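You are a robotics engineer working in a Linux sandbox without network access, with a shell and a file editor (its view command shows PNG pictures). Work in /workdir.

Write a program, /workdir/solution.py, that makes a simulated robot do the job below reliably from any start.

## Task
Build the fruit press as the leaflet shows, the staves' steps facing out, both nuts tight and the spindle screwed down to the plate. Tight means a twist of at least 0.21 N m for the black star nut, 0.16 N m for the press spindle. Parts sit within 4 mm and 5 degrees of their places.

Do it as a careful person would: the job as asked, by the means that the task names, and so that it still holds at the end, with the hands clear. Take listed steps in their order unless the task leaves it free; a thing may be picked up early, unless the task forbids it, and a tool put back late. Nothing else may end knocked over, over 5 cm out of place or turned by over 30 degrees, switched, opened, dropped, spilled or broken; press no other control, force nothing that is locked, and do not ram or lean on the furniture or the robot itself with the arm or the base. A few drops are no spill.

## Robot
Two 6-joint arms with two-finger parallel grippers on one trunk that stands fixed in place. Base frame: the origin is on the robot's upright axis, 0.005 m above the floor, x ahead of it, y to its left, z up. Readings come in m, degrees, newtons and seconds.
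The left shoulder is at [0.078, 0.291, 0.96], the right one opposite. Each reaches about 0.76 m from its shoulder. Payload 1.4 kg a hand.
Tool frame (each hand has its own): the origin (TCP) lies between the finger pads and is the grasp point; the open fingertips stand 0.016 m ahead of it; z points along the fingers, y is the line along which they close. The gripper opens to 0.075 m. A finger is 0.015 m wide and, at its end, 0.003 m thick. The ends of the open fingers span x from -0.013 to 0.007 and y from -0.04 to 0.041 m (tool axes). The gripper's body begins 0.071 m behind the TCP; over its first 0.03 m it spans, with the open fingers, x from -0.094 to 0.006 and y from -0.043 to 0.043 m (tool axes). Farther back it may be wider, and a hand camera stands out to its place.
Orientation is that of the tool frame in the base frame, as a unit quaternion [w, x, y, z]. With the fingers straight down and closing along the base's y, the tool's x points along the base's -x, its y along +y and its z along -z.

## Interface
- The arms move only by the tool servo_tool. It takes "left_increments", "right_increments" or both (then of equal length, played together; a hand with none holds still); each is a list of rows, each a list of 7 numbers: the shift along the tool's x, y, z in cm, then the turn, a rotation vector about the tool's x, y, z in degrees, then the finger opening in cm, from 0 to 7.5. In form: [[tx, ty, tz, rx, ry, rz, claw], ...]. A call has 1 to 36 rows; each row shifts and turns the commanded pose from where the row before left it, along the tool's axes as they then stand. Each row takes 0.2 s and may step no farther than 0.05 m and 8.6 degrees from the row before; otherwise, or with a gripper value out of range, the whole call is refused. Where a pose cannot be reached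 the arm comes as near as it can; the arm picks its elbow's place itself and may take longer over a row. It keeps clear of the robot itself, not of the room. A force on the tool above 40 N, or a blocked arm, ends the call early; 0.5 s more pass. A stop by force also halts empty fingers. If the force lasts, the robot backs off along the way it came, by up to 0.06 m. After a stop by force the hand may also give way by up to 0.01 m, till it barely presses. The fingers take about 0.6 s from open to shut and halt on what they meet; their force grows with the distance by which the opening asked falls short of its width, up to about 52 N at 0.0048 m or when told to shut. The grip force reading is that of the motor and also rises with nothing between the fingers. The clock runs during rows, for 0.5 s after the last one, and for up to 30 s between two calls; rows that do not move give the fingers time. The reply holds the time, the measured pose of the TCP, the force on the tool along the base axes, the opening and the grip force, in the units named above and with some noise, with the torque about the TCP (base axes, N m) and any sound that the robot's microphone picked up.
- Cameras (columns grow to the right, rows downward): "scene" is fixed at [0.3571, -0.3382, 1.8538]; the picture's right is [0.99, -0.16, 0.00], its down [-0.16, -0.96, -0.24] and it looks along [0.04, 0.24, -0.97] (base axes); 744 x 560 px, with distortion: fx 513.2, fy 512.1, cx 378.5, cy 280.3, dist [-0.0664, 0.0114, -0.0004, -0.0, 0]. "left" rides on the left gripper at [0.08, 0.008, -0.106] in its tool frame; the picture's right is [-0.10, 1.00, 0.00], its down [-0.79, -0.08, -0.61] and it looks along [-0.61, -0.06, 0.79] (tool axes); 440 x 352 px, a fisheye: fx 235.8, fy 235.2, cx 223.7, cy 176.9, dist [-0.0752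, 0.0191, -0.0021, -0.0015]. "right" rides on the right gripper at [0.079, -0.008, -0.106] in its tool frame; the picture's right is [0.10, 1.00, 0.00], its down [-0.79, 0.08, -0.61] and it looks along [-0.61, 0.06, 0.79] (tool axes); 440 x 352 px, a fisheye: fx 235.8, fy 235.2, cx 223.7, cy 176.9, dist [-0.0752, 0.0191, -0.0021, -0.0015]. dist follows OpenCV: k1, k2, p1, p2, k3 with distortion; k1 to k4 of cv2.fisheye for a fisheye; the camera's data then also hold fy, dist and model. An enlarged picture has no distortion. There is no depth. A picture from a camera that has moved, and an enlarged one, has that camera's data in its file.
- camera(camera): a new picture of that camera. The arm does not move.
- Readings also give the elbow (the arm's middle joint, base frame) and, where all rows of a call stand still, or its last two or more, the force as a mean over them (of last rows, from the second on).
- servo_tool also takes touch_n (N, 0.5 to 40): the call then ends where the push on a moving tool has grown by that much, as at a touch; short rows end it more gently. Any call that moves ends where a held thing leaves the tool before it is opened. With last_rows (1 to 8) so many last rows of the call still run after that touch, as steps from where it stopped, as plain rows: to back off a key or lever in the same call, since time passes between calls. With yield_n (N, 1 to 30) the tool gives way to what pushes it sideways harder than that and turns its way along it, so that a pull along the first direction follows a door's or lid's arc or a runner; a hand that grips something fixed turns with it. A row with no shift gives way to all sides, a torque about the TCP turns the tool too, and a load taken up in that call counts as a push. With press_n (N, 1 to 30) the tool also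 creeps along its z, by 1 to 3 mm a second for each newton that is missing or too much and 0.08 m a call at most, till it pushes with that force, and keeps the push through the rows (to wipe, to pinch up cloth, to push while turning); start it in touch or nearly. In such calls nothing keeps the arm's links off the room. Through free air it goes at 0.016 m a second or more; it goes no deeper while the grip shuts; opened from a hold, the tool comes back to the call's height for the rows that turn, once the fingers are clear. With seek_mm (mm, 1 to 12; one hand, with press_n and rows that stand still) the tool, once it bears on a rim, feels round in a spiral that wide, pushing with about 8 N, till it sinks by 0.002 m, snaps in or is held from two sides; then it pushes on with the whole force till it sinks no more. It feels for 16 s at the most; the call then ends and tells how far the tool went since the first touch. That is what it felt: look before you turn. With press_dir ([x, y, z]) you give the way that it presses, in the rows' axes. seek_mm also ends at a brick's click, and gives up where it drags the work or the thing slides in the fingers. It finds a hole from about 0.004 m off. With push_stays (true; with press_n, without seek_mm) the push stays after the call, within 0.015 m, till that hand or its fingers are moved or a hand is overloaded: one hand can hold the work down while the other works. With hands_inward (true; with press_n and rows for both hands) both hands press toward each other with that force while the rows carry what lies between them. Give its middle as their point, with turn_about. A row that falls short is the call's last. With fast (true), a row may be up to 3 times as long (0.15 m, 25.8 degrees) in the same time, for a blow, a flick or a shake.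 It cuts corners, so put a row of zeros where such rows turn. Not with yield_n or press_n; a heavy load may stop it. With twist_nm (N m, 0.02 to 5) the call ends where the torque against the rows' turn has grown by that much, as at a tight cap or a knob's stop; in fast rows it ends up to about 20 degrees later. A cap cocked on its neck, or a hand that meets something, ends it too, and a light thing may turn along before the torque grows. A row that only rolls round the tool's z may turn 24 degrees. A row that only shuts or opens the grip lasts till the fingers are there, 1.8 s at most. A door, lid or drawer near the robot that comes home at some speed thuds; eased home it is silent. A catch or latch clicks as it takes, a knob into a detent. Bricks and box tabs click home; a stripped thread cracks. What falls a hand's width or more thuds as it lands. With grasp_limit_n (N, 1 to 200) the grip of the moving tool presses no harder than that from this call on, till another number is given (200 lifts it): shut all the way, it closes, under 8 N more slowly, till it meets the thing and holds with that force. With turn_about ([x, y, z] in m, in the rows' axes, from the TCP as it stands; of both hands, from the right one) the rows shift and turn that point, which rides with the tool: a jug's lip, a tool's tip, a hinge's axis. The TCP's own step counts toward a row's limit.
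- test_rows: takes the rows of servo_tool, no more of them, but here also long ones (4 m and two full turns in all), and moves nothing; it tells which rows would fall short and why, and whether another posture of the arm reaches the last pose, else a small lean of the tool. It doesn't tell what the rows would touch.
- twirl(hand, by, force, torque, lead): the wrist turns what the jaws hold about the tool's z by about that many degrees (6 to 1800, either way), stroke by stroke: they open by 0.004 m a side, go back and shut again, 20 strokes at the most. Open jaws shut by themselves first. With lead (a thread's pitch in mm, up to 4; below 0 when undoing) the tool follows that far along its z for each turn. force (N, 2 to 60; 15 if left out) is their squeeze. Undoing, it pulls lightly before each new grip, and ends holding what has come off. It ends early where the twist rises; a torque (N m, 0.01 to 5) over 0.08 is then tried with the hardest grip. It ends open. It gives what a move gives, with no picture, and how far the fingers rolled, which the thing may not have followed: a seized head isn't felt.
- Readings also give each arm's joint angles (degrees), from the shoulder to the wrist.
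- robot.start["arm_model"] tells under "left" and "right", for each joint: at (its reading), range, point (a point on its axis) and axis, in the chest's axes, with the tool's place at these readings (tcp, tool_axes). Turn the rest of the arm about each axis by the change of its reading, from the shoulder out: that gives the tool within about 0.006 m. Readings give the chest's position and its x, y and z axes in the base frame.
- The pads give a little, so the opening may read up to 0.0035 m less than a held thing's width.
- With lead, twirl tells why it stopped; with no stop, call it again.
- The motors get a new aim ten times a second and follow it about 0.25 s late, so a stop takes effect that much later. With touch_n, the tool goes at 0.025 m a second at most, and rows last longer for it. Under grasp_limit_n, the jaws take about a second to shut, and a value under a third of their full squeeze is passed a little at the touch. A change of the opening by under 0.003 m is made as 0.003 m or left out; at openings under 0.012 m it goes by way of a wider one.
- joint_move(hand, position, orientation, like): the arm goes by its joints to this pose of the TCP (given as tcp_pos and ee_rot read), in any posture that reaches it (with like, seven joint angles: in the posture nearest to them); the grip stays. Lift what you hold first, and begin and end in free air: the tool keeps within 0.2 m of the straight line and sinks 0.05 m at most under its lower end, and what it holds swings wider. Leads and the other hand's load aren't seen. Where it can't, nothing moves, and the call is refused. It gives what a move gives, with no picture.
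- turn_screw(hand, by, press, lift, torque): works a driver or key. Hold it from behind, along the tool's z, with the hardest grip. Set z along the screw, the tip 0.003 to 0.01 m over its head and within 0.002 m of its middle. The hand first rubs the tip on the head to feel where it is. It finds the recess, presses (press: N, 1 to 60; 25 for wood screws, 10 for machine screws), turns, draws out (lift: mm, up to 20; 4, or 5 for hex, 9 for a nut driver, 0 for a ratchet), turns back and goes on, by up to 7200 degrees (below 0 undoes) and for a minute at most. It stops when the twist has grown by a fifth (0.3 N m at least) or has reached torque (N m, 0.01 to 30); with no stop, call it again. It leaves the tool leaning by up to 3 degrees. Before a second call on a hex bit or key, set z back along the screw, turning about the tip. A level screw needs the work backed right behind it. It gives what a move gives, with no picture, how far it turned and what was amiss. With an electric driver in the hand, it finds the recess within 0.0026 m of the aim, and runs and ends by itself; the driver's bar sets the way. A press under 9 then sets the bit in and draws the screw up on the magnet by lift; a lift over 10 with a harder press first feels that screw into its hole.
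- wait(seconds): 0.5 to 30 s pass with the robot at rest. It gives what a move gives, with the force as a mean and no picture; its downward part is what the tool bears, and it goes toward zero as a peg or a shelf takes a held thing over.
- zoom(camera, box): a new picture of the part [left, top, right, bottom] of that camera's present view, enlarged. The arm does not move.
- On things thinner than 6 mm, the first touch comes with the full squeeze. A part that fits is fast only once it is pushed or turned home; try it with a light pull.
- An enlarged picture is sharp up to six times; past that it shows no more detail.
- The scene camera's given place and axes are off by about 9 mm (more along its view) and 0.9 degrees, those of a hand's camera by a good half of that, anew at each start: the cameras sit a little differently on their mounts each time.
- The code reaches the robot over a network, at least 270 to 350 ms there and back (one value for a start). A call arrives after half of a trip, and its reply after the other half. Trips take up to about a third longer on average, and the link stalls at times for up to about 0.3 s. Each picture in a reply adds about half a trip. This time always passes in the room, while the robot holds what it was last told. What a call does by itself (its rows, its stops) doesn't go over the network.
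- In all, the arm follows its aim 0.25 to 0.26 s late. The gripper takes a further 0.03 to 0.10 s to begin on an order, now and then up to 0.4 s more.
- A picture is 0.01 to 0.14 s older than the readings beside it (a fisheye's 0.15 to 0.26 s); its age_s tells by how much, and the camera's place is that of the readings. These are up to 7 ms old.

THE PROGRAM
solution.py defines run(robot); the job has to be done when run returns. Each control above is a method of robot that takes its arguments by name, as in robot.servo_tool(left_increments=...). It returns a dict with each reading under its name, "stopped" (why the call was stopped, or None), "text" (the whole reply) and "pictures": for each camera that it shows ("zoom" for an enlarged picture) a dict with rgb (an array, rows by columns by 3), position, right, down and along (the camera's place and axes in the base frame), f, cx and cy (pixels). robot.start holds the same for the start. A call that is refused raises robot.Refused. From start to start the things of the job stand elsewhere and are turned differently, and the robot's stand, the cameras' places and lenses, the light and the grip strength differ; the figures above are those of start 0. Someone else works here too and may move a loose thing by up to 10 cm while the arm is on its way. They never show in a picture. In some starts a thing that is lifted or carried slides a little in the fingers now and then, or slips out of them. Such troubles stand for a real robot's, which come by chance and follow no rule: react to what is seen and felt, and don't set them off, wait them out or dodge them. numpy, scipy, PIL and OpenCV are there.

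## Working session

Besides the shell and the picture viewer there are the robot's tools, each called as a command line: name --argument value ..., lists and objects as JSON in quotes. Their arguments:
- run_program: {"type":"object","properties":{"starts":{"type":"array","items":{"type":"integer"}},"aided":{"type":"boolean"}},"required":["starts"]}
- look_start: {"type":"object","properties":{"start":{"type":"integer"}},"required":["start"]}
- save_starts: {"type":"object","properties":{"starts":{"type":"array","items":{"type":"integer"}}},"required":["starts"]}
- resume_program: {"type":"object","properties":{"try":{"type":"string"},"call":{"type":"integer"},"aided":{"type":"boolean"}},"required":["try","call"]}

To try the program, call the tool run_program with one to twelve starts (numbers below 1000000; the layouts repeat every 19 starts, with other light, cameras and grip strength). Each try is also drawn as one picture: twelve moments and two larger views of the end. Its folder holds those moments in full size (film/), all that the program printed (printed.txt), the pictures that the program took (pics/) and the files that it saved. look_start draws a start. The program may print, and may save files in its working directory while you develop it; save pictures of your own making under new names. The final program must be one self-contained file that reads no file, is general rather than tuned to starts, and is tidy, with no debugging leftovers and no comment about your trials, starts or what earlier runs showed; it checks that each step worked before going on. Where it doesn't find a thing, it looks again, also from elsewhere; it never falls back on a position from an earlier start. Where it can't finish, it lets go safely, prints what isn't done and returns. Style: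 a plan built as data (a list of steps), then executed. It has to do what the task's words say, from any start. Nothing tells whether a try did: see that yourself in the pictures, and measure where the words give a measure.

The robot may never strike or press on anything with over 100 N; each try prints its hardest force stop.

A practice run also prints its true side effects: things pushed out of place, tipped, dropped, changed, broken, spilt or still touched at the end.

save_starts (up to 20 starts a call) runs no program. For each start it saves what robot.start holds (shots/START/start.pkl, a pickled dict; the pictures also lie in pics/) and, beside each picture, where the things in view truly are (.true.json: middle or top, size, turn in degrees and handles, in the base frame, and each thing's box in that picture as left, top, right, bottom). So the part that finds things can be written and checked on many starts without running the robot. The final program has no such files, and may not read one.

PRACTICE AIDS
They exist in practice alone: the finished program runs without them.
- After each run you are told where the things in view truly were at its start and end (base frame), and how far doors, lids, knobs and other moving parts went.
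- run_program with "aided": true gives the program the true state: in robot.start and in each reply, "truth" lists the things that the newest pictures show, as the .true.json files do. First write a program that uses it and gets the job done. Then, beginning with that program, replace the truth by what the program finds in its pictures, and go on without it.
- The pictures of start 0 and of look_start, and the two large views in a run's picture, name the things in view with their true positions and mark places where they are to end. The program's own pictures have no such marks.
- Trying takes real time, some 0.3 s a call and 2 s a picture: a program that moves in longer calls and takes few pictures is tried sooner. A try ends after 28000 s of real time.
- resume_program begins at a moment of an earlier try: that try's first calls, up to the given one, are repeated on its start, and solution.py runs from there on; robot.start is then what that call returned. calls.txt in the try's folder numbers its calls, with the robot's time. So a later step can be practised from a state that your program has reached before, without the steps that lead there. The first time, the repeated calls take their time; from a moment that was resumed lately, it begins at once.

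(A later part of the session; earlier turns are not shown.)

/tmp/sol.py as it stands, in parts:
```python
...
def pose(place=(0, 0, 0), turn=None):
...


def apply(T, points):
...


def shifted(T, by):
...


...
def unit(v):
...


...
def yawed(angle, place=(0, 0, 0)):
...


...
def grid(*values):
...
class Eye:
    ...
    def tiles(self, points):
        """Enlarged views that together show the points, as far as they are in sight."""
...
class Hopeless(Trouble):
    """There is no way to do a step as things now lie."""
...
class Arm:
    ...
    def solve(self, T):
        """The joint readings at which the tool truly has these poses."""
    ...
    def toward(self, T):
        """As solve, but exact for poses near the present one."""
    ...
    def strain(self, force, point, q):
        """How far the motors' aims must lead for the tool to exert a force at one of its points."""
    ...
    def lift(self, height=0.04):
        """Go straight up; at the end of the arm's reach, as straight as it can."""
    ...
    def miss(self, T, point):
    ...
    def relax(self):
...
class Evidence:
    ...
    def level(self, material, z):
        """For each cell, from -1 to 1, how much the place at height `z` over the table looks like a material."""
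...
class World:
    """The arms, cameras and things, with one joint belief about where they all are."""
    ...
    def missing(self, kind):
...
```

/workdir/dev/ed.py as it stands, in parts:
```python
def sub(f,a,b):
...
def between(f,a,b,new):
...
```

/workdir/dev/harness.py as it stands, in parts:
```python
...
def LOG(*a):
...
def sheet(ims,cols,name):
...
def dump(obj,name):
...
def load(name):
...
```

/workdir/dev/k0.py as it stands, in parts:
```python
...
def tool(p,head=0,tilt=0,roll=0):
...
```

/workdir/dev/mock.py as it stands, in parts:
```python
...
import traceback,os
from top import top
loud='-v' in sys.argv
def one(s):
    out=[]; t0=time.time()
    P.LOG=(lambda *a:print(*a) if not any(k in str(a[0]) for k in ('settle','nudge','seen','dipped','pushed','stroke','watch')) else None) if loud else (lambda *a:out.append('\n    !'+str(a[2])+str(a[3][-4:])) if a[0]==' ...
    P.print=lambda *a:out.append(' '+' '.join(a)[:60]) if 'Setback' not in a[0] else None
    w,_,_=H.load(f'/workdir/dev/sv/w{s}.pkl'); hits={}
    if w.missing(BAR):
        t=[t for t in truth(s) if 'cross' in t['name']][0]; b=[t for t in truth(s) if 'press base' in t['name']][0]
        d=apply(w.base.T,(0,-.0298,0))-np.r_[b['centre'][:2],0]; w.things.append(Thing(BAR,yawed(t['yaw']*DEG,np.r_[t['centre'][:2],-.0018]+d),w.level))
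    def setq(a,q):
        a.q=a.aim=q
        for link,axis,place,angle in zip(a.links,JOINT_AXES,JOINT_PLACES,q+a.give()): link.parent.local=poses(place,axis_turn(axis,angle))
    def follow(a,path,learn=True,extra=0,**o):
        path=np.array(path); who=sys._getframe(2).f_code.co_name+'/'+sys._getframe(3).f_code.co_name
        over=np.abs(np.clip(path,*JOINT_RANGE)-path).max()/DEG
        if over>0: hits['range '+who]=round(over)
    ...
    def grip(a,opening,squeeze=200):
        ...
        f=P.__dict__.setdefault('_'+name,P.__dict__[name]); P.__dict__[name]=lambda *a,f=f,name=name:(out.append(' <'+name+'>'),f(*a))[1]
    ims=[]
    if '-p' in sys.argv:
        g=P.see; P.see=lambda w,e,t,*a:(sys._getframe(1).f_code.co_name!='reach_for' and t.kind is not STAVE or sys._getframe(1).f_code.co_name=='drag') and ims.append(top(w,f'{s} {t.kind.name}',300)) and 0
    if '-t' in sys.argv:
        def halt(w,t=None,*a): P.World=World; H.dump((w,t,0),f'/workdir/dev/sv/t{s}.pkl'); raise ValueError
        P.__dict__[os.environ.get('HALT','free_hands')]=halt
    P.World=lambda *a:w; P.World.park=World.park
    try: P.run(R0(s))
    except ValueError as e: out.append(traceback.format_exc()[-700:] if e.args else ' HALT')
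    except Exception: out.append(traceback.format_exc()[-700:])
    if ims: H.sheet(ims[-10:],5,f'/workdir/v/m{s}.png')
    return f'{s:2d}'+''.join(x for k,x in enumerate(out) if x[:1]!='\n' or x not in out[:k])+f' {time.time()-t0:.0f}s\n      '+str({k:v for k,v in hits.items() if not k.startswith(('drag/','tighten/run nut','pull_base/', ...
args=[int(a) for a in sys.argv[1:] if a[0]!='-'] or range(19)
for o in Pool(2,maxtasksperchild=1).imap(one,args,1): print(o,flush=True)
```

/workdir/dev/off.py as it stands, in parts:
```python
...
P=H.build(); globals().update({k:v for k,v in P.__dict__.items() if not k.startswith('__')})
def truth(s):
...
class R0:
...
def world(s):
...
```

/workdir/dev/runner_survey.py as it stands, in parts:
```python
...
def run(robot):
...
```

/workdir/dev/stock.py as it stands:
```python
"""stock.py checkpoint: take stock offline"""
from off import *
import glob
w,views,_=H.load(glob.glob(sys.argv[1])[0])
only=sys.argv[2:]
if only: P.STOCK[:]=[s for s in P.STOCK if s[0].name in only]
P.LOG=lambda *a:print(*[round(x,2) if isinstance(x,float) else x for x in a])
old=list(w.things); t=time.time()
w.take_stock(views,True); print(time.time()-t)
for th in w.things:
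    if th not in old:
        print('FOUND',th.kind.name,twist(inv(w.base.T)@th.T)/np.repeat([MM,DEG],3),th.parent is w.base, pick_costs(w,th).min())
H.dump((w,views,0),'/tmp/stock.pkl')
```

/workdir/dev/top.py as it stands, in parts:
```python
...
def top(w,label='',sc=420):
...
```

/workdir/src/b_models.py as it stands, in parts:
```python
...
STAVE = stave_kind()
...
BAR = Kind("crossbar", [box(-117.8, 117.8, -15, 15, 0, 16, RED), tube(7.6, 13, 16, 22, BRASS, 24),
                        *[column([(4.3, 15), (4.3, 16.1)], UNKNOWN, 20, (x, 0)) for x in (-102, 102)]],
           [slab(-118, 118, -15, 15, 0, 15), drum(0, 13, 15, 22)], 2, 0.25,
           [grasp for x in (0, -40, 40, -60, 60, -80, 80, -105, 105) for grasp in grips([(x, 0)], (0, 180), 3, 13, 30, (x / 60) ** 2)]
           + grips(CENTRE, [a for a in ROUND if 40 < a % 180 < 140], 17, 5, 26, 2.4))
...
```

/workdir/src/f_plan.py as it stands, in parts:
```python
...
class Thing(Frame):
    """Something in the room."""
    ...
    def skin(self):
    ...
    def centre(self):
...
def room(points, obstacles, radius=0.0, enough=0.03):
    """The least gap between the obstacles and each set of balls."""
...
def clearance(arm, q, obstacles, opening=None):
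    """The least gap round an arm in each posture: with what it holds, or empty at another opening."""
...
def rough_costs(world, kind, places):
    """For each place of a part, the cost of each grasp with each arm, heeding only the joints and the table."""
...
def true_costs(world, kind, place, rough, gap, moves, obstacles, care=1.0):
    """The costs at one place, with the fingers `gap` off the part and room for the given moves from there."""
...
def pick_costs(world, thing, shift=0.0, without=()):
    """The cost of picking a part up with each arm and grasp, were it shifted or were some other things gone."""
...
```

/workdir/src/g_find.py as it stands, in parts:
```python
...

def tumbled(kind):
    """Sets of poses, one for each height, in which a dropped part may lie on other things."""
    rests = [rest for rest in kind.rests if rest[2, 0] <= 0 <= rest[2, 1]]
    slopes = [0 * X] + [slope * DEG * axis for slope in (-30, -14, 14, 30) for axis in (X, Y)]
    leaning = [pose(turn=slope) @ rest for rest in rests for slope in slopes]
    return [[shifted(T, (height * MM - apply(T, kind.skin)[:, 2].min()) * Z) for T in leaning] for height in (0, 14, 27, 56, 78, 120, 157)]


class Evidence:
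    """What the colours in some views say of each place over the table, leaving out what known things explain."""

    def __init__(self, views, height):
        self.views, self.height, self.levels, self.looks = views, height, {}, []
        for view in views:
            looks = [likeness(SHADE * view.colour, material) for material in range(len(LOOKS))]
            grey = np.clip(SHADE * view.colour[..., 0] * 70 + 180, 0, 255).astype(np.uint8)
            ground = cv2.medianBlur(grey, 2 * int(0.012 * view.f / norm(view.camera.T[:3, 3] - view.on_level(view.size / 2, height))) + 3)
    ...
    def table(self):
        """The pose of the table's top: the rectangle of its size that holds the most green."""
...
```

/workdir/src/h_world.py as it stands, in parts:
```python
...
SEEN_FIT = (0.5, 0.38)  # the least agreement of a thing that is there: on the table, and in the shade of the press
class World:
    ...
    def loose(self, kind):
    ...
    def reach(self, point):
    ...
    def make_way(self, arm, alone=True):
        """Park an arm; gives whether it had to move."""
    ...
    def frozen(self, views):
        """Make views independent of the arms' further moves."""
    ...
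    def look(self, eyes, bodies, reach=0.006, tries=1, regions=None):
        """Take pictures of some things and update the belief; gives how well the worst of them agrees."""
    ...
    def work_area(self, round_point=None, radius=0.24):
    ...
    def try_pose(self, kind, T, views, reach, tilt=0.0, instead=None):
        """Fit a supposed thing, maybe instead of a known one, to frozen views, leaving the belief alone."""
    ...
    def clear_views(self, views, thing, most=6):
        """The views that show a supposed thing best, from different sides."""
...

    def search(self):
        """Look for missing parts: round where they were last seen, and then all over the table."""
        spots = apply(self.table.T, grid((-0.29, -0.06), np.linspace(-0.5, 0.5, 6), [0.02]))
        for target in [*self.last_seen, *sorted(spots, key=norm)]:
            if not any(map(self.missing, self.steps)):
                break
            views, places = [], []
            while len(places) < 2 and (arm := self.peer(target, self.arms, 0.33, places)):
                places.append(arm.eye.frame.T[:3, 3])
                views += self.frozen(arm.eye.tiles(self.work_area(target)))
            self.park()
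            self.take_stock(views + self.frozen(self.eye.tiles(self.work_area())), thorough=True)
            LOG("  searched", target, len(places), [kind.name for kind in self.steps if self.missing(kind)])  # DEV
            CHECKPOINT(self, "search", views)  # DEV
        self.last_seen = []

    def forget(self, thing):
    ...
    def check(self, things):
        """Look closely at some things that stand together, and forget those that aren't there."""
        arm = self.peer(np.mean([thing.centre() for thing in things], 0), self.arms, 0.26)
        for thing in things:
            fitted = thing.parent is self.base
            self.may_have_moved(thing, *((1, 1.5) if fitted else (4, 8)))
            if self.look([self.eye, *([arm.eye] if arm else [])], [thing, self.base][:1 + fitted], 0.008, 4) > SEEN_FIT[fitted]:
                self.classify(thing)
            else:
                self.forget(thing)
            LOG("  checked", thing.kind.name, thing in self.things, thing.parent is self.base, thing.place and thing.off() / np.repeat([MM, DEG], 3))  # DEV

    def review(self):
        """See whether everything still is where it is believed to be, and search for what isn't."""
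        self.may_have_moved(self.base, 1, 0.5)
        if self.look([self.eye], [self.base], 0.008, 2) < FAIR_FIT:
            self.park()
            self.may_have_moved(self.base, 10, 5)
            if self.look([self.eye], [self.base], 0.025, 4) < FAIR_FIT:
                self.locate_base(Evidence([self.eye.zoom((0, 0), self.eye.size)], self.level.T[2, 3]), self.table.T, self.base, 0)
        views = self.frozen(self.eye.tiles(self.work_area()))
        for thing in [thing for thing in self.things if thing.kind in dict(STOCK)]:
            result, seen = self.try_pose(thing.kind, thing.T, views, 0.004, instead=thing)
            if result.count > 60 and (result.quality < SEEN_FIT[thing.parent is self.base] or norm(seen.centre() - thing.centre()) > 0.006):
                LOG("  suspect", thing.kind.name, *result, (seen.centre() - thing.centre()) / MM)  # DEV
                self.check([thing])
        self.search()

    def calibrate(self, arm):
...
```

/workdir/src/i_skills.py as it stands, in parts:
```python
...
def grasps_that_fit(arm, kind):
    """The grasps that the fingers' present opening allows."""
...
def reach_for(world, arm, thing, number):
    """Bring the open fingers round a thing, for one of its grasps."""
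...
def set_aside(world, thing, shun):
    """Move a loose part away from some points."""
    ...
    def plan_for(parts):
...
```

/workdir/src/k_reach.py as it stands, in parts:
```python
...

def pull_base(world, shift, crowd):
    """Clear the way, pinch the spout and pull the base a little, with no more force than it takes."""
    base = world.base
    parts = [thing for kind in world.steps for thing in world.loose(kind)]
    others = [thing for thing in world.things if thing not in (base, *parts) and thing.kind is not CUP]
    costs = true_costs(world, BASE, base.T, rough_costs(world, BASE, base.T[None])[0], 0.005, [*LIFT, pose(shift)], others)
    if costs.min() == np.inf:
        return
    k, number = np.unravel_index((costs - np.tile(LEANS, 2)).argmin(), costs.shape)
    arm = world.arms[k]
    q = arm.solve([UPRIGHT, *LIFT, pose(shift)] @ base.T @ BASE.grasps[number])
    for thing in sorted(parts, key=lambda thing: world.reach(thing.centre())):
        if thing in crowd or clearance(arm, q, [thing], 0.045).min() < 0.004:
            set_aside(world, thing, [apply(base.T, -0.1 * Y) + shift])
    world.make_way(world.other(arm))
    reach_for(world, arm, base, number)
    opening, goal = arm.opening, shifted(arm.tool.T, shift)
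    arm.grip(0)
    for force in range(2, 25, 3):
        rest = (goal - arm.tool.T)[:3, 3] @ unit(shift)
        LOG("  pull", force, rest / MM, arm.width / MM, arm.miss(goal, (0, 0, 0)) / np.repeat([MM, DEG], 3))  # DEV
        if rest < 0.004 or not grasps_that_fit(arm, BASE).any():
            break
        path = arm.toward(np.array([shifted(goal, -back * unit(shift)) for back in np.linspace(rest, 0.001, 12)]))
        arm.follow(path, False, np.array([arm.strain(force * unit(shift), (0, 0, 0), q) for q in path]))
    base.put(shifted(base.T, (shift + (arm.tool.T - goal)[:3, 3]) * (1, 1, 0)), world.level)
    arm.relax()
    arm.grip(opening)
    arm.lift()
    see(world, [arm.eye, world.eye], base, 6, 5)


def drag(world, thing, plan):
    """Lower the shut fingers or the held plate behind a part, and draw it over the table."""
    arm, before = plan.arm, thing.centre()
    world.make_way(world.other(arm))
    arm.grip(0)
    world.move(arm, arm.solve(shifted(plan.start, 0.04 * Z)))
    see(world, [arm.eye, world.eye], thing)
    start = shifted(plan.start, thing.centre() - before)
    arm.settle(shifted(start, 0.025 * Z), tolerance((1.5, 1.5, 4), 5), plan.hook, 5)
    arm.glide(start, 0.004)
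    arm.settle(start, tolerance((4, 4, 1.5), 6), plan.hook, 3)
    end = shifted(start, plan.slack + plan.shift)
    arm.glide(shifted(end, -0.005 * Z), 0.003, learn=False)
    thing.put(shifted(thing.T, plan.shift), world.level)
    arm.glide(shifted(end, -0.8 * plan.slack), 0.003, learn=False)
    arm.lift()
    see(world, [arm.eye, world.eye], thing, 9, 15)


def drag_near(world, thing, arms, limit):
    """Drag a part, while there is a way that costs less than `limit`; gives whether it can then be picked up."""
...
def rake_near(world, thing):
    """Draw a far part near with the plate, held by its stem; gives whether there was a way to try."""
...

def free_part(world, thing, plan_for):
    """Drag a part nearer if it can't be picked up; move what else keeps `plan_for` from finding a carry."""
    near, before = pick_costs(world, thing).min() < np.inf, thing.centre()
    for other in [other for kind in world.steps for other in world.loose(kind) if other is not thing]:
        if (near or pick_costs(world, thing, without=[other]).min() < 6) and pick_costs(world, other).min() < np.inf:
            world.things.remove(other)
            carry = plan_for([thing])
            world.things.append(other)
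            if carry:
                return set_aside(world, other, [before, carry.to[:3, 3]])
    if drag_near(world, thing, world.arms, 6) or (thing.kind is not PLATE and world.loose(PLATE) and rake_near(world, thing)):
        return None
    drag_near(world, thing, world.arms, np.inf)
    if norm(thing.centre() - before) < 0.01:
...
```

View /workdir/v/a.png

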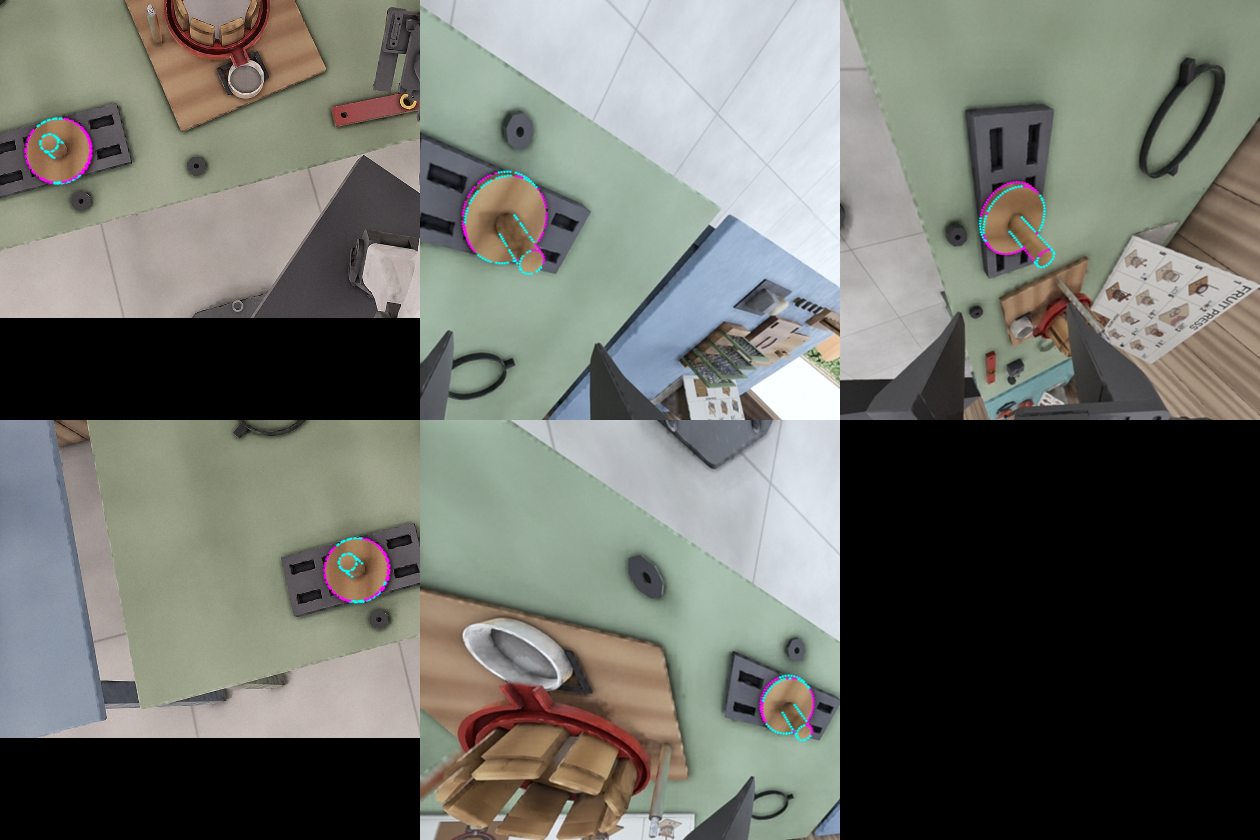

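```bash
cd /workdir; grep -h -A1 "  pull 2 " runs/03[1-4]*/log.txt | cut -c1-150; sed -n '/^23[4-6] /p' runs/037_start1003/raw.txt | sed 's/left_[a-z_ ]*: [^\\]*\\n//g' | cut -c1-1800; grep -n "^BASE" -A22 src/b_models.py | cut -c1-170; python ov.py 037_start1003 023
```

```text
[243 461]   pull 2 99.766 24.9 [-95.39 -29.22   0.12  -0.1   -0.13   0.07]
[244 465]   pull 5 46.189 25.4 [-42.96 -17.54  -0.06  -0.12   7.06  -2.89]
--
[244 441]   pull 2 41.267 24.6 [-39.87 -10.68  -0.7    0.6    0.02  -0.08]
[245 445]   pull 5 23.01 24.8 [-21.75  -7.63  -1.97  -2.18   4.25  -0.29]
--
[197 349]   pull 2 69.234 24.9 [-53.73 -43.66   0.44   0.01  -0.28   0.13]
[198 353]   pull 5 46.526 24.9 [-37.3  -27.85   0.47  -0.81   5.51  -3.58]
--
[877 1662]   pull 2 99.481 24.7 [-49.97 -86.03  -0.68  -0.39  -0.28  -0.04]
[878 1666]   !! servo_tool stopped in row 11 (right hand): the held thing left the tool; the commanded pose is now the measured one ['stopped in row 1
--
[905 1709]   pull 2 70.394 24.9 [-33.05 -62.17   0.12  -0.39  -0.28  -0.15]
[906 1713]   pull 5 28.71 24.9 [-12.12 -26.11  -0.7   -3.32   3.03  -4.22]
--
[165 298]   pull 2 42.109 25.0 [-42.09  -1.15  -0.05  -0.04   0.01  -0.06]
[166 302]   pull 5 26.91 25.0 [-26.94   0.71  -0.94  -0.83   5.54   0.01]
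--
[238 429]   pull 2 99.593 24.7 [-41.55 -90.51  -0.25  -0.28  -0.08   0.18]
[239 433]   pull 5 58.94 25.4 [-20.96 -55.24  -0.69  -6.97   3.2   -8.34]
--
[361 656]   pull 2 41.069 25.0 [ -9.35 -39.99  -0.13   0.21   0.04   0.05]
[362 660]   pull 5 34.21 25.7 [ -7.46 -33.39   0.49  -4.28  -0.18  -2.54]
--
[226 374]   pull 2 42.861 24.8 [-13.16 -40.8   -0.08  -0.13  -0.04  -0.1 ]
[227 377]   pull 5 29.077 24.8 [ -8.33 -27.88  -0.71  -1.72   3.15  -3.11]
--
[274 474]   pull 2 99.488 24.7 [-89.24 -43.98  -0.37   0.24  -0.06   0.05]
[275 477]   !! servo_tool stopped in row 13 (right hand): the held thing left the tool; the commanded pose is now the measured one ['stopped in row 13
--
[298 527]   pull 2 69.412 24.9 [-68.52 -11.07   0.41  -0.08  -0.24  -0.09]
[299 531]   pull 5 27.939 24.9 [-27.89  -2.58   0.12  -1.32   6.29  -0.32]
--
[296 536]   pull 2 40.3 24.8 [-37.53 -14.67  -0.81  -0.06  -0.07   0.19]
[297 540]   pull 5 36.455 24.8 [-34.43 -12.09  -1.07   0.68   4.74  -1.28]
--
[385 713]   pull 2 41.95 24.8 [-37.37 -19.07  -0.62  -0.08  -0.05  -0.02]
[386 717]   pull 5 36.87 24.8 [-33.18 -16.08  -0.78  -0.29   4.    -1.84]
--
[586 1106]   pull 2 42.138 24.8 [-41.78   5.62  -0.92  -0.25   0.1   -0.07]
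[587 1110]   pull 5 31.49 24.8 [-31.04   5.32  -1.17   3.29   4.74  -1.12]
234 servo_tool {'right_increments': [[0.0, 0.0, 0.0, -0.0, 0.0, 0.0, 0.0], [0.0, 0.0, 0.0, -0.0, 0.0, 0.0, 0.0]], 'grasp_limit_n': 200} "time_s: 415.3\nright_tcp_pos: [0.6202, -0.1015, 0.8285]\nright_ee_rot: [0.369, -0.112, 0.922, 0.035]\nright_contact_force: [-1.1, 0.3, -0.4]\nright_mean force: [-1.02, -0.35, 0.56]\nright_torque: [-0.08, 0.1, 0.02]\nright_width: 0.0248\nright_grasp_force: 53.0\nright_joint angles: [20.8, 51.5, 0.0, 73.4, 11.9, 95.9, 4.6]\nright_elbow: [0.2718, -0.2199, 1.1241]\nright joints allow a turn about the tool's z of: [110.0, -120.0]\nchest position: [0.0, -0.0001, 0.9599]\nchest axes: [[1.0, 0.0, -0.0002], [0.0, 1.0, 0.0], [0.0002, 0.0, 1.0]]"
235 servo_tool {'right_increments': [[0.884, 0.095, -0.2, -1.236, 1.051, 0.905, 0.0], [-1.126, 0.225, -2.05, 2.146, -3.022, -0.421, 0.0], [0.697, 0.011, -0.622, 0.0, 0.055, -0.002, 0.0], [0.694, 0.011, -0.621, -0.0, 0.048, -0.001, 0.0], [0.691, 0.011, -0.619, -0.001, 0.042, -0.0, 0.0], [0.689, 0.011, -0.618, -0.001, 0.038, 0.0, 0.0], [0.687, 0.011, -0.617, -0.002, 0.034, 0.001, 0.0], [0.686, 0.012, -0.616, -0.002, 0.031, 0.001, 0.0], [0.684, 0.012, -0.615, -0.002, 0.029, 0.002, 0.0], [0.683, 0.012, -0.614, -0.002, 0.027, 0.002, 0.0], [0.682, 0.012, -0.613, -0.003, 0.025, 0.003, 0.0], [0.681, 0.012, -0.613, -0.003, 0.024, 0.003, 0.0], [-0.004, -0.016, 0.146, -0.016, 0.48, -0.154, 0.0], [0.0, -0.0, 0.0, -0.0, 0.0, 0.0, 0.0], [-0.232, -0.102, 1.041, -0.565, -0.052, -0.16, 0.0]]} "time_s: 419.5\nright_tcp_pos: [0.5213, -0.1215, 0.8268]\nright_ee_rot: [0.375, -0.113, 0.92, 0.034]\nright_contact_force: [0.7, 0.6, 0.5]\nright_torque: [0.0, 0.02, -0.01]\nright_width: 0.0\nright_grasp_force: 41.0\nright_joint angles: [23.1, 32.1, 0.0, 109.1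, -4.9, 97.5, 6.1]\nright_elbow: [0.2071, -0.2371, 1.1841]\nright joints allow a turn about the tool's z of: [110.0, -120.0]\nchest position: [-0.0001, -0.0001, 0.9599]\nchest axes: [[1.0, 0.0, 0.0], [0.0, 1.0, 0.0], [0.0, 0.0, 1.0]]\nstopped in row 15 (right hand): the held thing left the tool; the commanded pose is now the measured one"
236 joint_move {'hand': 'right', 'position': [0.5213006795848844, -0.1215549592204051, 0.8268405489956522], 'orientation': [0.3746072551302252, -0.11307266569152352, 0.9196062510072981, 0.03476089448667249], 'like': [23.133483728374507, 32.101874450119475, 0.0, 109.11148178339636, -4.898658162058945, 97.52156955805889, 6.095390231936233]} 'time_s: 420.6\nright_tcp_pos: [0.5214, -0.1218, 0.8268]\nright_ee_rot: [0.375, -0.113, 0.92, 0.034]\nright_contact_force: [-0.3, 0.4, 0.2]\nright_torque: [-0.01, 0.04, -0.01]\nright_width: 0.0\nright_grasp_force: 40.6\nright_joint angles: [23.1, 32.1, 0.0, 109.1, -4.9, 97.5, 6.1]\nright_elbow: [0.2071, -0.2371, 1.1841]\nchest position: [-0.0001, -0.0001, 0.9599]\nchest axes: [[1.0, 0.0, 0.0], [0.0, 1.0, 0.0], [0.0, 0.0, 1.0]]'
136:BASE = Kind("base", base_solids(),
137-            [slab(-125, 125, -150, 90, 0, 12), drum(0, 82, 54, 71), drum(0, 71, 54, 76), drum(0, 28, 12, 54),
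138-             slab(-12, 12, -99, -77, 54, 71), slab(-36, -29.5, -126, -80, 12, 20), slab(29.5, 36, -126, -80, 12, 20),
139-             *[drum(0, r, 12, top, x) for x in (-102, 102) for r, top in ((7, 178), (4, 206))]],
140-            grasps=grips([(0, -90)], (90, -90), 58, 12, 23.6))
141-CUP = Kind("cup", [tube(25.5, 28, 0, 34, WHITE), column([(25.5, 0), (25.5, 2)], WHITE, 48)], [drum(0, 28, 0, 34)],
142-           24, 0.03, grips(CENTRE, ROUND, 14, 20, 56) + turning_grips(ROUND, [-42], 17, 56),
143-           [UPRIGHT, tipped(90, -17, 28)], 15, [Y])
144-STAVE = stave_kind()
145-BLACK_HOOP = hoop_kind("black hoop", 66.5, 69.5, 4.6, BLACK)
146-STEEL_HOOP = hoop_kind("steel hoop", 62.3, 64.9, 4.3, STEEL)
147-PLATE = Kind("plate", [column([(47.5, 0), (49.5, 2), (49.5, 14)], WOOD, 48), column([(13, 14), (13, 96)], WOOD)],
148-             [drum(0, 49.5, 0, 14), drum(0, 13, 14, 96)], 24, 0.1,
149-             grips(CENTRE, ROUND, 78, 18, 26) + grips(CENTRE, ROUND, 84, 12, 26, MAKESHIFT))
150-BAR = Kind("crossbar", [box(-117.8, 117.8, -15, 15, 0, 16, RED), tube(7.6, 13, 16, 22, BRASS, 24),
151-                        *[column([(4.3, 15), (4.3, 16.1)], UNKNOWN, 20, (x, 0)) for x in (-102, 102)]],
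152-           [slab(-118, 118, -15, 15, 0, 15), drum(0, 13, 15, 22)], 2, 0.25,
153-           [grasp for x in (0, -40, 40, -60, 60, -80, 80, -105, 105) for grasp in grips([(x, 0)], (0, 180), 3, 13, 30, (x / 60) ** 2)]
154-           + grips(CENTRE, [a for a in ROUND if 40 < a % 180 < 140], 17, 5, 26, 2.4))
155-NUT = Kind("nut", [column([(9, 0), (9, 4.5)], BLACK, 24), column([(15, 4.5), (15, 16)], BLACK, 8),
156-                   column([(4.35, 15), (4.35, 16.1)], GREY, 16)], [drum(0, 15, 0, 16)],
157-           8, 0.015, grips(CENTRE, FLATS, 5, 11, 27.7) + turning_grips(FLATS, [-45], 11, 27.7),
158-           [UPRIGHT, tipped(90, -8, 13.9, 22.5)], flips=[Y])
```

```bash
cd /workdir; cat dev/ed.py; sed -n 1,57p src/i_skills.py; sed -n '/^def insert(/,$p' src/i_skills.py
```

```text
def sub(f,a,b):
    f='/workdir/src/'+f if '/' not in f else f
    s=open(f).read(); assert s.count(a)==1,(f,a,s.count(a)); open(f,'w').write(s.replace(a,b))
def between(f,a,b,new):
    f='/workdir/src/'+f; s=open(f).read(); i=s.index(a); j=s.index(b,i) if b else len(s); open(f,'w').write(s[:i]+new+s[j:])


# ---------------------------------------------------------------- handling the parts

def holding(arm, T):
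    """The tool's pose when what it holds has the pose T."""
    return T @ inv(arm.held.local)


def roomiest_opening(world, arm, thing, T, width):
    """How far to open the fingers round a thing so that they stay clear of both it and its neighbours."""
    others = [other for other in world.things if other not in (thing, world.table)]
    q = arm.solve(np.array([T, shifted(T, 0.02 * Z)]))
    gaps = np.minimum(np.array([12, 9, 7, 5, 3, 1.8]) * MM, (WIDE_OPEN - width) / 2)
    return width + 2 * max(gaps, key=lambda gap: min(gap, clearance(arm, q, others, width + 2 * gap).min() + 0.001) + gap / 5)


def flat_axes(T):
    """Level axes, the second of which is the line along which the fingers close."""
    closing = unit(T[:3, 1] * (1, 1, 0))
    return np.array([np.cross(closing, Z), closing, Z]).T


def grasps_that_fit(arm, kind):
    """The grasps that the fingers' present opening allows."""
    return (kind.widths - 0.0045 < arm.width) & (arm.width < kind.widths + 0.003) & (arm.width > 0.0012) & (kind.costs < PASSING)


def reach_for(world, arm, thing, number):
    """Bring the open fingers round a thing, for one of its grasps."""
    grasp, width = thing.kind.grasps[number], thing.kind.widths[number]
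    if room(thing.skin(), [Shadow(world.other(arm))], enough=0.1) < 0.08:
        world.make_way(world.other(arm))
    arm.grip(roomiest_opening(world, arm, thing, thing.T @ grasp, width))
    world.move(arm, arm.solve(shifted(thing.T @ grasp, 0.04 * Z)))
    if not see(world, [arm.eye, world.eye], thing):
        raise Mistaken(f"the {thing.kind.name} is the other way round")
    axes, gap = flat_axes(thing.T @ grasp), (arm.opening - width) / 2 / MM
    arm.settle(shifted(thing.T @ grasp, 0.03 * Z), tolerance((3, gap / 3, 8), 2, axes))
    arm.glide(shifted(thing.T @ grasp, 0.002 * Z))
    world.look([arm.eye], [thing], 0.004)
    arm.settle(thing.T @ grasp, tolerance((2, 1.3, 1.6), 2, axes))


def see(world, eyes, thing, mm=2, degrees=5):
    """Find a loose thing again near where it is believed to be; gives whether it is the way round that was believed."""
    world.may_have_moved(thing, mm, degrees)
    quality = world.look(eyes, [thing], (4 + 1.5 * mm) * MM, 1 + mm)
    if world.turned_round(eyes, thing):
        return False
    if quality < SEEN_FIT[0]:
        world.forget(thing)
        raise Trouble(f"the {thing.kind.name} is not where it was expected")
    COMPARE(world, [thing])  # DEV
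    return True


def insert(world, step, bias=0.0):
    """Lower a part into its place; one that has shifted under later parts is only pushed back."""
    shifted_ones = [thing for thing in world.loose(step.kind) if thing.place and thing.sits_well(15, 20)]
    if shifted_ones and any(world.fitted(later) for later in list(world.steps)[list(world.steps).index(step.kind) + 1:]):
        return push_back(world, shifted_ones[0])
    fitting = fetch(world, step.kind, free_places_of(world, step), [(step.gates[0][0] + 25) * MM * Z], bias)
    fitting.lower(step.gates, step.degrees)
    return fitting.leave()


def insert_stave(world, step):
    pull = plan_base_shift(world, free_places_of(world, step))
    if pull:
        pull_base(world, *pull)
    costs = filling_costs(world, STAVE, world.base.T @ free_places_of(world, step), LIFT)
    insert(world, step, costs[:, None] - costs.min())


def slide_in(world, step):
    """Set the part down before its place and push it in."""
    before = -0.024 * Y
    fitting = fetch(world, step.kind, step.places, [before + 0.04 * Z, before])
    arm = fitting.arm
    arm.glide(fitting.tool_at(before + 0.006 * Z))
    arm.settle(fitting.tool_at(before + 0.003 * Z), tolerance(2, 2), fitting.thing.local[:3, 3])
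    for push in (0.002, 0.004, 0.006, 0.008):
        arm.glide(fitting.tool_at(push * (Y - Z)), 0.003, learn=False)
        fitting.look(0.005)
        if norm(fitting.off()[:3]) < 0.0028:
            break
    fitting.leave()
```

```bash
cd /workdir/dev; cp -r ../src ../versions/src_v1; python - <<'E'
from ed import *
# A: search before doubting; fixtures
between('h_world.py','    def search(self):','            if not any(map(self.missing','''    def search(self, everywhere):
        """Look for missing parts: round where they were last seen, and then maybe all over the table."""
        spots = apply(self.table.T, grid((-0.29, -0.06), np.linspace(-0.5, 0.5, 6), [0.02]))
        for target in self.last_seen + everywhere * sorted(spots, key=norm):
''')
sub('h_world.py',"""        views = self.frozen(self.eye.tiles(self.work_area()))
        for thing in [thing""","""        self.search(everywhere=False)
        views = self.frozen(self.eye.tiles(self.work_area()))
        for thing in [thing""")
sub('h_world.py',"        self.search()\n","        self.search(everywhere=True)\n")
sub('h_world.py','''forget those that aren't there."""''','''forget those that aren't there; a lost part may cover a stand."""''')
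sub('h_world.py',"""            if self.look([self.eye, *([arm.eye] if arm else [])], [thing, self.base][:1 + fitted], 0.008, 4) > SEEN_FIT[fitted]:
""","""            least = 0.25 if thing.kind in (RACK, HOLDER) and any(map(self.missing, self.steps)) else SEEN_FIT[fitted]
            if self.look([self.eye, *([arm.eye] if arm else [])], [thing, self.base][:1 + fitted], 0.008, 4) > least:
""")
# B
between('g_find.py','def tumbled','class Evidence','''def tumbled(kind):
    """Sets of poses, one for each height, in which a dropped part may stand or lie on other things."""
    rests = [rest for rest in kind.rests if rest[2, 0] <= 0 <= rest[2, 1]]
    slopes = [0 * X] + [slope * DEG * axis for slope in (-30, -14, 14, 30) for axis in (X, Y)]
    leaning = [pose(turn=slope) @ rest for rest in rests for slope in slopes]
    return [[shifted(T, (height * MM - apply(T, kind.skin)[:, 2].min()) * Z) for T in ways]
            for ways, heights in (([UPRIGHT], (14, 26)), (leaning, (0, 14, 27, 56, 78, 120, 157))) for height in heights]


''')
# E
between('k_reach.py','def pull_base','def drag(','''def pull_base(world, shift, crowd):
    """Clear the way and pull the base nearer by its spout, in short strokes."""
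    base = world.base
    parts = [thing for kind in world.steps for thing in world.loose(kind)]
    others = [thing for thing in world.things if thing not in (base, *parts) and thing.kind is not CUP]
    costs = true_costs(world, BASE, base.T, rough_costs(world, BASE, base.T[None])[0], 0.005, [*LIFT, pose(shift)], others)
    if costs.min() == np.inf:
        return
    k, number = np.unravel_index((costs - np.tile(LEANS, 2)).argmin(), costs.shape)
    arm, strokes = world.arms[k], 1 + int(norm(shift) / 0.055)
    q = arm.solve([UPRIGHT, *LIFT, pose(shift)] @ base.T @ BASE.grasps[number])
    for thing in sorted(parts, key=lambda thing: world.reach(thing.centre())):
        if thing in crowd or clearance(arm, q, [thing], 0.045).min() < 0.004:
            set_aside(world, thing, [apply(base.T, -0.1 * Y) + shift])
    world.make_way(world.other(arm))
    for _ in range(strokes):
        reach_for(world, arm, base, number)
        tug(world, arm, shift / strokes)


def tug(world, arm, shift):
    """Pinch the base, pull with no more force than it takes, and let go."""
    base, opening, goal = world.base, arm.opening, shifted(arm.tool.T, shift)
    arm.grip(0)
    for force in range(2, 25, 3):
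        rest = (goal - arm.tool.T)[:3, 3] @ unit(shift)
        LOG("  pull", force, rest / MM, arm.width / MM, arm.miss(goal, (0, 0, 0)) / np.repeat([MM, DEG], 3))  # DEV
        if rest < 0.004 or not grasps_that_fit(arm, BASE).any():
            break
        path = arm.toward(np.array([shifted(goal, -back * unit(shift)) for back in np.linspace(rest, 0.001, 16)]))
        arm.follow(path, False, np.array([arm.strain(force * unit(shift), (0, 0, 0), q) for q in path]))
    base.put(shifted(base.T, (shift + (arm.tool.T - goal)[:3, 3]) * (1, 1, 0)), world.level)
    arm.relax()
    arm.grip(opening)
    arm.lift()
    see(world, [arm.eye, world.eye], base, 6, 5)


''')
# C, D
between('k_reach.py','def free_part',None,'''def draw_near(world, thing):
    """Bring a part nearer with the fingers or with the plate; gives whether there was a way to try."""
    before = thing.centre()
    if drag_near(world, thing, world.arms, 6) or (thing.kind is not PLATE and world.loose(PLATE) and rake_near(world, thing)):
        return True
    return drag_near(world, thing, world.arms, np.inf) or norm(thing.centre() - before) > 0.01


def free_part(world, thing, plan_for):
    """Drag a part nearer if it can't be picked up; move what else keeps `plan_for` from finding a carry."""
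    near = pick_costs(world, thing).min() < np.inf
    gaps = {other: cdist(other.skin(), thing.skin()).min() for kind in world.steps for other in world.loose(kind) if other is not thing}
    for other in sorted(gaps, key=gaps.get):
        if (near or pick_costs(world, thing, without=[other]).min() < 6) and pick_costs(world, other).min() < np.inf:
            world.things.remove(other)
            carry = plan_for([thing])
            world.things.append(other)
            if carry:
                return set_aside(world, other, [thing.centre(), carry.to[:3, 3]])
    if draw_near(world, thing):
        return None
    for other in sorted((other for other in gaps if gaps[other] < 0.12), key=gaps.get):
        if pick_costs(world, other).min() < np.inf:
            return set_aside(world, other, [thing.centre()])
        if draw_near(world, other):
            return None
    world.forget(thing)
    raise Hopeless(f"no hand can bring the {thing.kind.name} to its place")
''')
E
python stock.py '../runs/041*/ck/*searchcup*' cup | tail -4
cat > t.py <<'E'
from off import *
import glob
w,views,_=H.load(glob.glob('../runs/042*/ck/*searchplate*')[0])
w0=H.load('sv/w50.pkl')[0]; wb=H.load(glob.glob('../runs/037_start1000/ck/*step0*')[0])[0]
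r=wb.loose(RACK)[0]; h=wb.loose(BLACK_HOOP)[0]; d=w.loose(BLACK_HOOP)[0].centre()-h.centre()
res,th=w.try_pose(RACK,shifted(r.T,d),w.clear_views(views,Thing(RACK,shifted(r.T,d),None)),.01); print(res); w.things.append(th)
H.dump((w,views,0),'/tmp/p.pkl')
E
python t.py; python stock.py /tmp/p.pkl plate | tail -6
```

```text
   cand cup [ 0.49 -0.15  0.78] -0.4 0.85 0.68 477.8
   cand cup [ 0.49 -0.11  0.77] -0.1 0.85 0.55 426.05
12.506439208984375
FOUND cup [   1.69 -146.84   11.98    0.8    -0.82   80.26] False 6.162975822039155e-31Traceback (most recent call last):
  File "/workdir/dev/t.py", line 4, in <module>
    w0=H.load('sv/w50.pkl')[0]; wb=H.load(glob.glob('../runs/037_start1000/ck/*step0*')[0])[0]
                                          ~~~~~~~~~~~~~~~~~~~~~~~~~~~~~~~~~~~~~~~~~~~~~^^^
IndexError: list index out of range
Traceback (most recent call last):
  File "/workdir/dev/stock.py", line 4, in <module>
    w,views,_=H.load(glob.glob(sys.argv[1])[0])
                     ~~~~~~~~~~~~~~~~~~~~~~^^^
IndexError: list index out of range
```

```bash
cd /workdir/dev; ls ../runs/037_start1000/ck | head -3; sed -i 's/\*step0\*/*step8*/' t.py; python t.py; python stock.py /tmp/p.pkl plate | tail -6
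```

```text
0085_133.1_survey.pkl
0092_133.1_step5.pkl
0147_233.5_step6.pkl
Fit(quality=np.float64(0.4503639864844325), count=np.float64(692.7500000009999))
   cand plate [ 0.55 -0.18  0.77] 0.9 0.63 0.61 544.65
   cand plate [ 0.54 -0.18  0.77] 1.0 0.69 0.83 583.0
   cand plate [ 0.54 -0.18  0.77] 1.0 0.69 0.83 581.7
   cand plate [ 0.55 -0.18  0.76] 0.8 0.71 0.49 518.2
15.7969651222229
FOUND plate [-310.28 -106.63   24.57    0.46   -0.24  129.96] False 6.162975822039155e-31
```

```bash
cd /workdir/dev; cat > fuzz.py <<'E'
from off import *
EXTRA=[(13,.511,.307,-73),(17,.665,-.133,-101),(3,.636,-.203,-98)]
def stand(n):
    b=[t for t in truth(n) if 'press base' in t['name']][0]; return yawed(b['yaw']*DEG,[*b['centre'][:2],0])
def free(w,t,T,gap):
    skin=apply(T,t.kind.skin); loc=apply(inv(w.table.T),skin); new=Thing(t.kind,T,None); o=[o for o in w.things if o not in (t,w.table)]
    return loc[:,0].min()>-.355 and np.abs(loc[:,1]).max()<.64 and room(skin,o)>gap and all(room(x.skin(),[new])>gap for x in o if x.kind in dict(STOCK))
def shove(w,t,rng,lo,hi,rests=None,gap=.012,turn=180):
    for _ in range(60):
        a=rng.uniform(0,7); d=rng.uniform(lo,hi)*np.array([np.cos(a),np.sin(a),0])
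        if rests is None: T=pose(t.T[:3,3]+d)@yawed(rng.uniform(-turn,turn)*DEG)@pose(-t.T[:3,3])@t.T
        else: T=yawed(rng.uniform(0,7),np.r_[t.centre()[:2],w.level.T[2,3]]+d)@rests[rng.integers(len(rests))]
        if free(w,t,T,gap): t.put(T,w.level); return True
def make(seed):
    rng=np.random.default_rng(seed); n=seed%79; L=n%19 if n<76 else EXTRA[n-76][0]
    w=H.load(f'/workdir/dev/sv/w{L}.pkl')[0]
    if w.missing(BAR):
        t=[t for t in truth(L) if 'cross' in t['name']][0]; d=apply(w.base.T,(0,-.0298,0))-stand(L)[:3,3]; w.things.append(Thing(BAR,yawed(t['yaw']*DEG,np.r_[t['centre'][:2],-.0018]+d),w.level))
    S=stand(n) if n<76 else yawed(EXTRA[n-76][3]*DEG,[*EXTRA[n-76][1:3],0])
    w.level.local=pose(rng.uniform(-.007,.007,3))@S@inv(stand(L))@w.level.local
    parts=[t for k in w.steps for t in w.loose(k) if apply(t.T,t.mesh.points)[:,2].min()<w.level.T[2,3]+.005]
    for t in parts: shove(w,t,rng,0,.03,turn=10 if t.kind is BAR else 180)
    a,b=rng.choice(len(parts),2,replace=False); note=f'[n{n}'
    if rng.random()<.6: shove(w,parts[a],rng,.04,.1,turn=30); note+=' mv:'+parts[a].kind.name[:3]
    if rng.random()<.6: shove(w,parts[b],rng,.0,.08,parts[b].kind.rests,.001); note+=' dr:'+parts[b].kind.name[:3]
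    return w,rng,note+']',L
E
python - <<'E'
from ed import *
sub('./mock.py',"    w,_,_=H.load(f'/workdir/dev/sv/w{s}.pkl'); hits={}\n","""    hits={}; L=s; rng=np.random.default_rng(s)
    if s>=790: w,rng,note,L=fuzz.make(s); out.append(note)
    else: w,_,_=H.load(f'/workdir/dev/sv/w{s}.pkl')
    World.forget=lambda *a:None; start=top(w,s,300)
""")
sub('./mock.py',"from top import top","from top import top\nimport fuzz")
sub('./mock.py',"P.run(R0(s))","P.run(R0(L))")
sub('./mock.py',"    ims=[]\n","""    ims=[]; d0=P.drag
    def drag2(w,t,plan):
        up=t.kind is STAVE and t.T[2,2]>.9; d0(w,t,plan)
        if up and rng.random()<.7 and fuzz.shove(w,t,rng,.02,.06,STAVE.rests[1:3],.001): out.append('~fell')
    P.drag=drag2
""")
sub('./mock.py',"    if ims:","    if 'is built' not in out[-1]: H.sheet([start,top(w,s,300)],2,f'/workdir/v/f{s}.png'); P.World=World; H.dump((w,0,0),f'/workdir/dev/sv/f{s}.pkl')\n    if ims:")
sub('./mock.py',"'work_down/lower base'))","'work_down/lower base','work_down/start_thread cr','start_thread/run cr','put_down/take rack'))")
sub('./mock.py',".imap(",".imap_unordered(")
sub('./mock.py',"""+f' {time.time()-t0:.0f}s\\n      '+""",""".replace(' staR ',' r ').replace(' staL ',' l ').replace(' staR ',' r ').replace(' staL ',' l ').replace('The press is built.','OK')+f' {time.time()-t0:.0f}s '+""")
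E
grep -n "def stave_kind" -A22 ../src/b_models.py | cut -c1-160; (nohup timeout 7000 python mock.py $(seq 790 868) > /tmp/fuzz.txt 2>&1 &) ; sleep 420; cut -c1-300 /tmp/fuzz.txt
```

```text
92:def stave_kind():
93-    sections = [(0, 18, -6.5, 6.5), (72.8, 18, -6.5, 6.5), (73, 18, -6.5, 2), (91.8, 18, -6.5, 2), (95, 16.5, -5, 0.5)]
94-    flat = [pose(np.array([0, 47.5 * s, 6.5]) * MM, 90 * DEG * s * X) for s in (1, -1)]
95-    on_edge = [tipped(90 * s, -47.5 * s, 18) for s in (1, -1)]
96-    grasps = grips([(0, -2.25)], (0, 180), 77, 15, 8.5) + grips([(0, -3.4)], (90, -90), 78, 14, 36, 0.2, short=4)
97-    for skew, width, cost in ((20, 21, MAKESHIFT), (35, 28, 4), (47, 32, 4), (58, 35, 5), (78, 36.5, 0.9)):
98-        grasps += grips([(0, -3)], (skew, -skew, 180 + skew, 180 - skew), 77, 15, width, cost)
99-    grasps += grips([(0, -2.25)], [turn + skew for turn in (0, 180) for skew in range(-30, 31, 10)], 77, 15, 18, 4, short=14)
100-    for s, lying, edgewise in zip((1, -1), flat, on_edge):
101-        grasps += grips([(0, -16 * s)], (90, -90), 2.5, 9, 36, 1.5, lying)
102-        grasps += grips([(0, -36 * s), (0, 10 * s), (0, 34 * s)], (90, -90), 2.5, 9, 36, MAKESHIFT, lying)
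103-        for skew in (-40, -20, 20, 40):
104-            grasps += grips([(0, -20 * s), (0, 20 * s)], (skew + 90, skew - 90), 2.5, 9, 36 + abs(skew) / 1.7, 3 + abs(skew) / 20, lying)
105-        grasps += grips([(37 * s, -2.25)], (0, 180), 8, 20, 8.5, 1.5, edgewise)
106-    return Kind("stave", [loft([stave_section(*s) for s in sections], WOOD)],
107-                [slab(-18, 18, -6.5, 5.5, 0, 73), slab(-18, 18, -6.5, 1.2, 73, 94)], 1, 0.03, grasps,
108-                [UPRIGHT, *flat, *on_edge], flips=(X, Y, Z))
109-
110-
111-def hoop_kind(name, inner, outer, lug, material):
112-    grasps = []
113-    for s in (-1, 1):
114-        grasps += grips([(s * (outer + 14), 0)], [90 + 90 * s], 3, 13, 2 * lug)
790[n0 mv:sta] cupR l r l l l l r l r blaL steR steR plaR croR(2.4) nutL nutR spiR OK 62s {}
791[n1] cupR r r r l r l staR(0.9) l l r l r blaL blaR steR steR plaR croR(2.4) nutR nutR nutR nutL spiR(2.5) spiR OK 69s {}
792[n2 mv:spi] cupL r l r l l l r l l blaL steR plaL croR(2.4) nutR nutL spiR(2.5) spiR OK 56s {}
793[n3 dr:sta] cupR r r r r r r r l r blaL blaR steR plaR croR(2.4) nutR nutR spiR OK 51s {}
794[n4 mv:sta] cupR l r l l l r r l r l r blaL steR steR plaL croR(2.4) nutR nutL spiR OK 61s {'lift/pick_up rack': -13}
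796[n6 mv:sta] cupR r r r r r r r l r staR(2.5) r blaR steR plaR croR(1.8) nutR nutR spiR OK 61s {'lift/pick_up spindle holder': -16}
795[n5 mv:spi dr:cro] cupR <pull_base> l nutL
    !the nut has slid in the fingers['<lambda>:44', 'pull_base:21', 'set_aside:151', 'put_down:115'] <pull_base> nutL basL basL l l l l l l r l r <drag> blaL blaL steR steR plaL croL(2.4) nutL nutL spiR OK 188s {'lift/tug stave': -7, 'reach_for/pull_base stave': -9}
```

```bash
sleep 575; wc -l /tmp/fuzz.txt
```

```text
11 /tmp/fuzz.txt
```

```bash
while pgrep -f "python mock.py" >/dev/null; do sleep 10; done; grep -c " OK " /tmp/fuzz.txt
```

```text
Still running in the background as job /tmp/bash_jobs.1000/183613879b18 (pid 17667).
```

```bash
cat > /workdir/fz <<'E'
#!/usr/bin/env python3
import re,sys
t=open(sys.argv[1] if sys.argv[1:] else '/tmp/fuzz.txt').read()
R=re.split(r'\n(?= ?\d)',t.strip()); ok=[r for r in R if ' OK ' in r]
print(len(ok),'of',len(R))
for r in R:
    if ' OK ' not in r or '!' in r: print(re.sub(r' \(?[lr]\b','',r)[:620])
print([(r.split('[')[0],re.search(r'(\d+)s \{',r)[1],r[r.rindex('{'):]) for r in ok if not r.endswith('{}') or int(re.search(r'(\d+)s \{',r)[1])>300])
E
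chmod +x /workdir/fz; python /workdir/fz
```

```text
23 of 24
795[n5 mv:spi dr:cro] cupR <pull_base> nutL
    !the nut has slid in the fingers['<lambda>:44', 'pull_base:21', 'set_aside:151', 'put_down:115'] <pull_base> nutL basL basL <drag> blaL blaL steR steR plaL croL(2.4) nutL nutL spiR OK 188s {'lift/tug stave': -7, 'reach_for/pull_base stave': -9}
798[n8] cupR staL(4.0) plaL <drag>~fell staL(4.0) plaL plaL <drag> blaL blaR steR plaR croL(1.0) nutL nutR
    !no hand can bring the spindle to its place['start_thread:56', 'fetch:180', 'take:164', 'free_part:120'] Not done: the spindle in its thread; the spindle tight on th 670s {}
[('794', '61', "{'lift/pick_up rack': -13}"), ('796', '61', "{'lift/pick_up spindle holder': -16}"), ('795', '188', "{'lift/tug stave': -7, 'reach_for/pull_base stave': -9}"), ('797', '725', "{'put_down/rake_near rack': -5}"), ('804', '59', "{'lift/pick_up rack': -11, 'lift/pick_up spindle holder': -15}"), ('803', '187', "{'put_down/set_aside rack': -5}"), ('813', '107', "{'lift/pick_up rack': -13}")]
```

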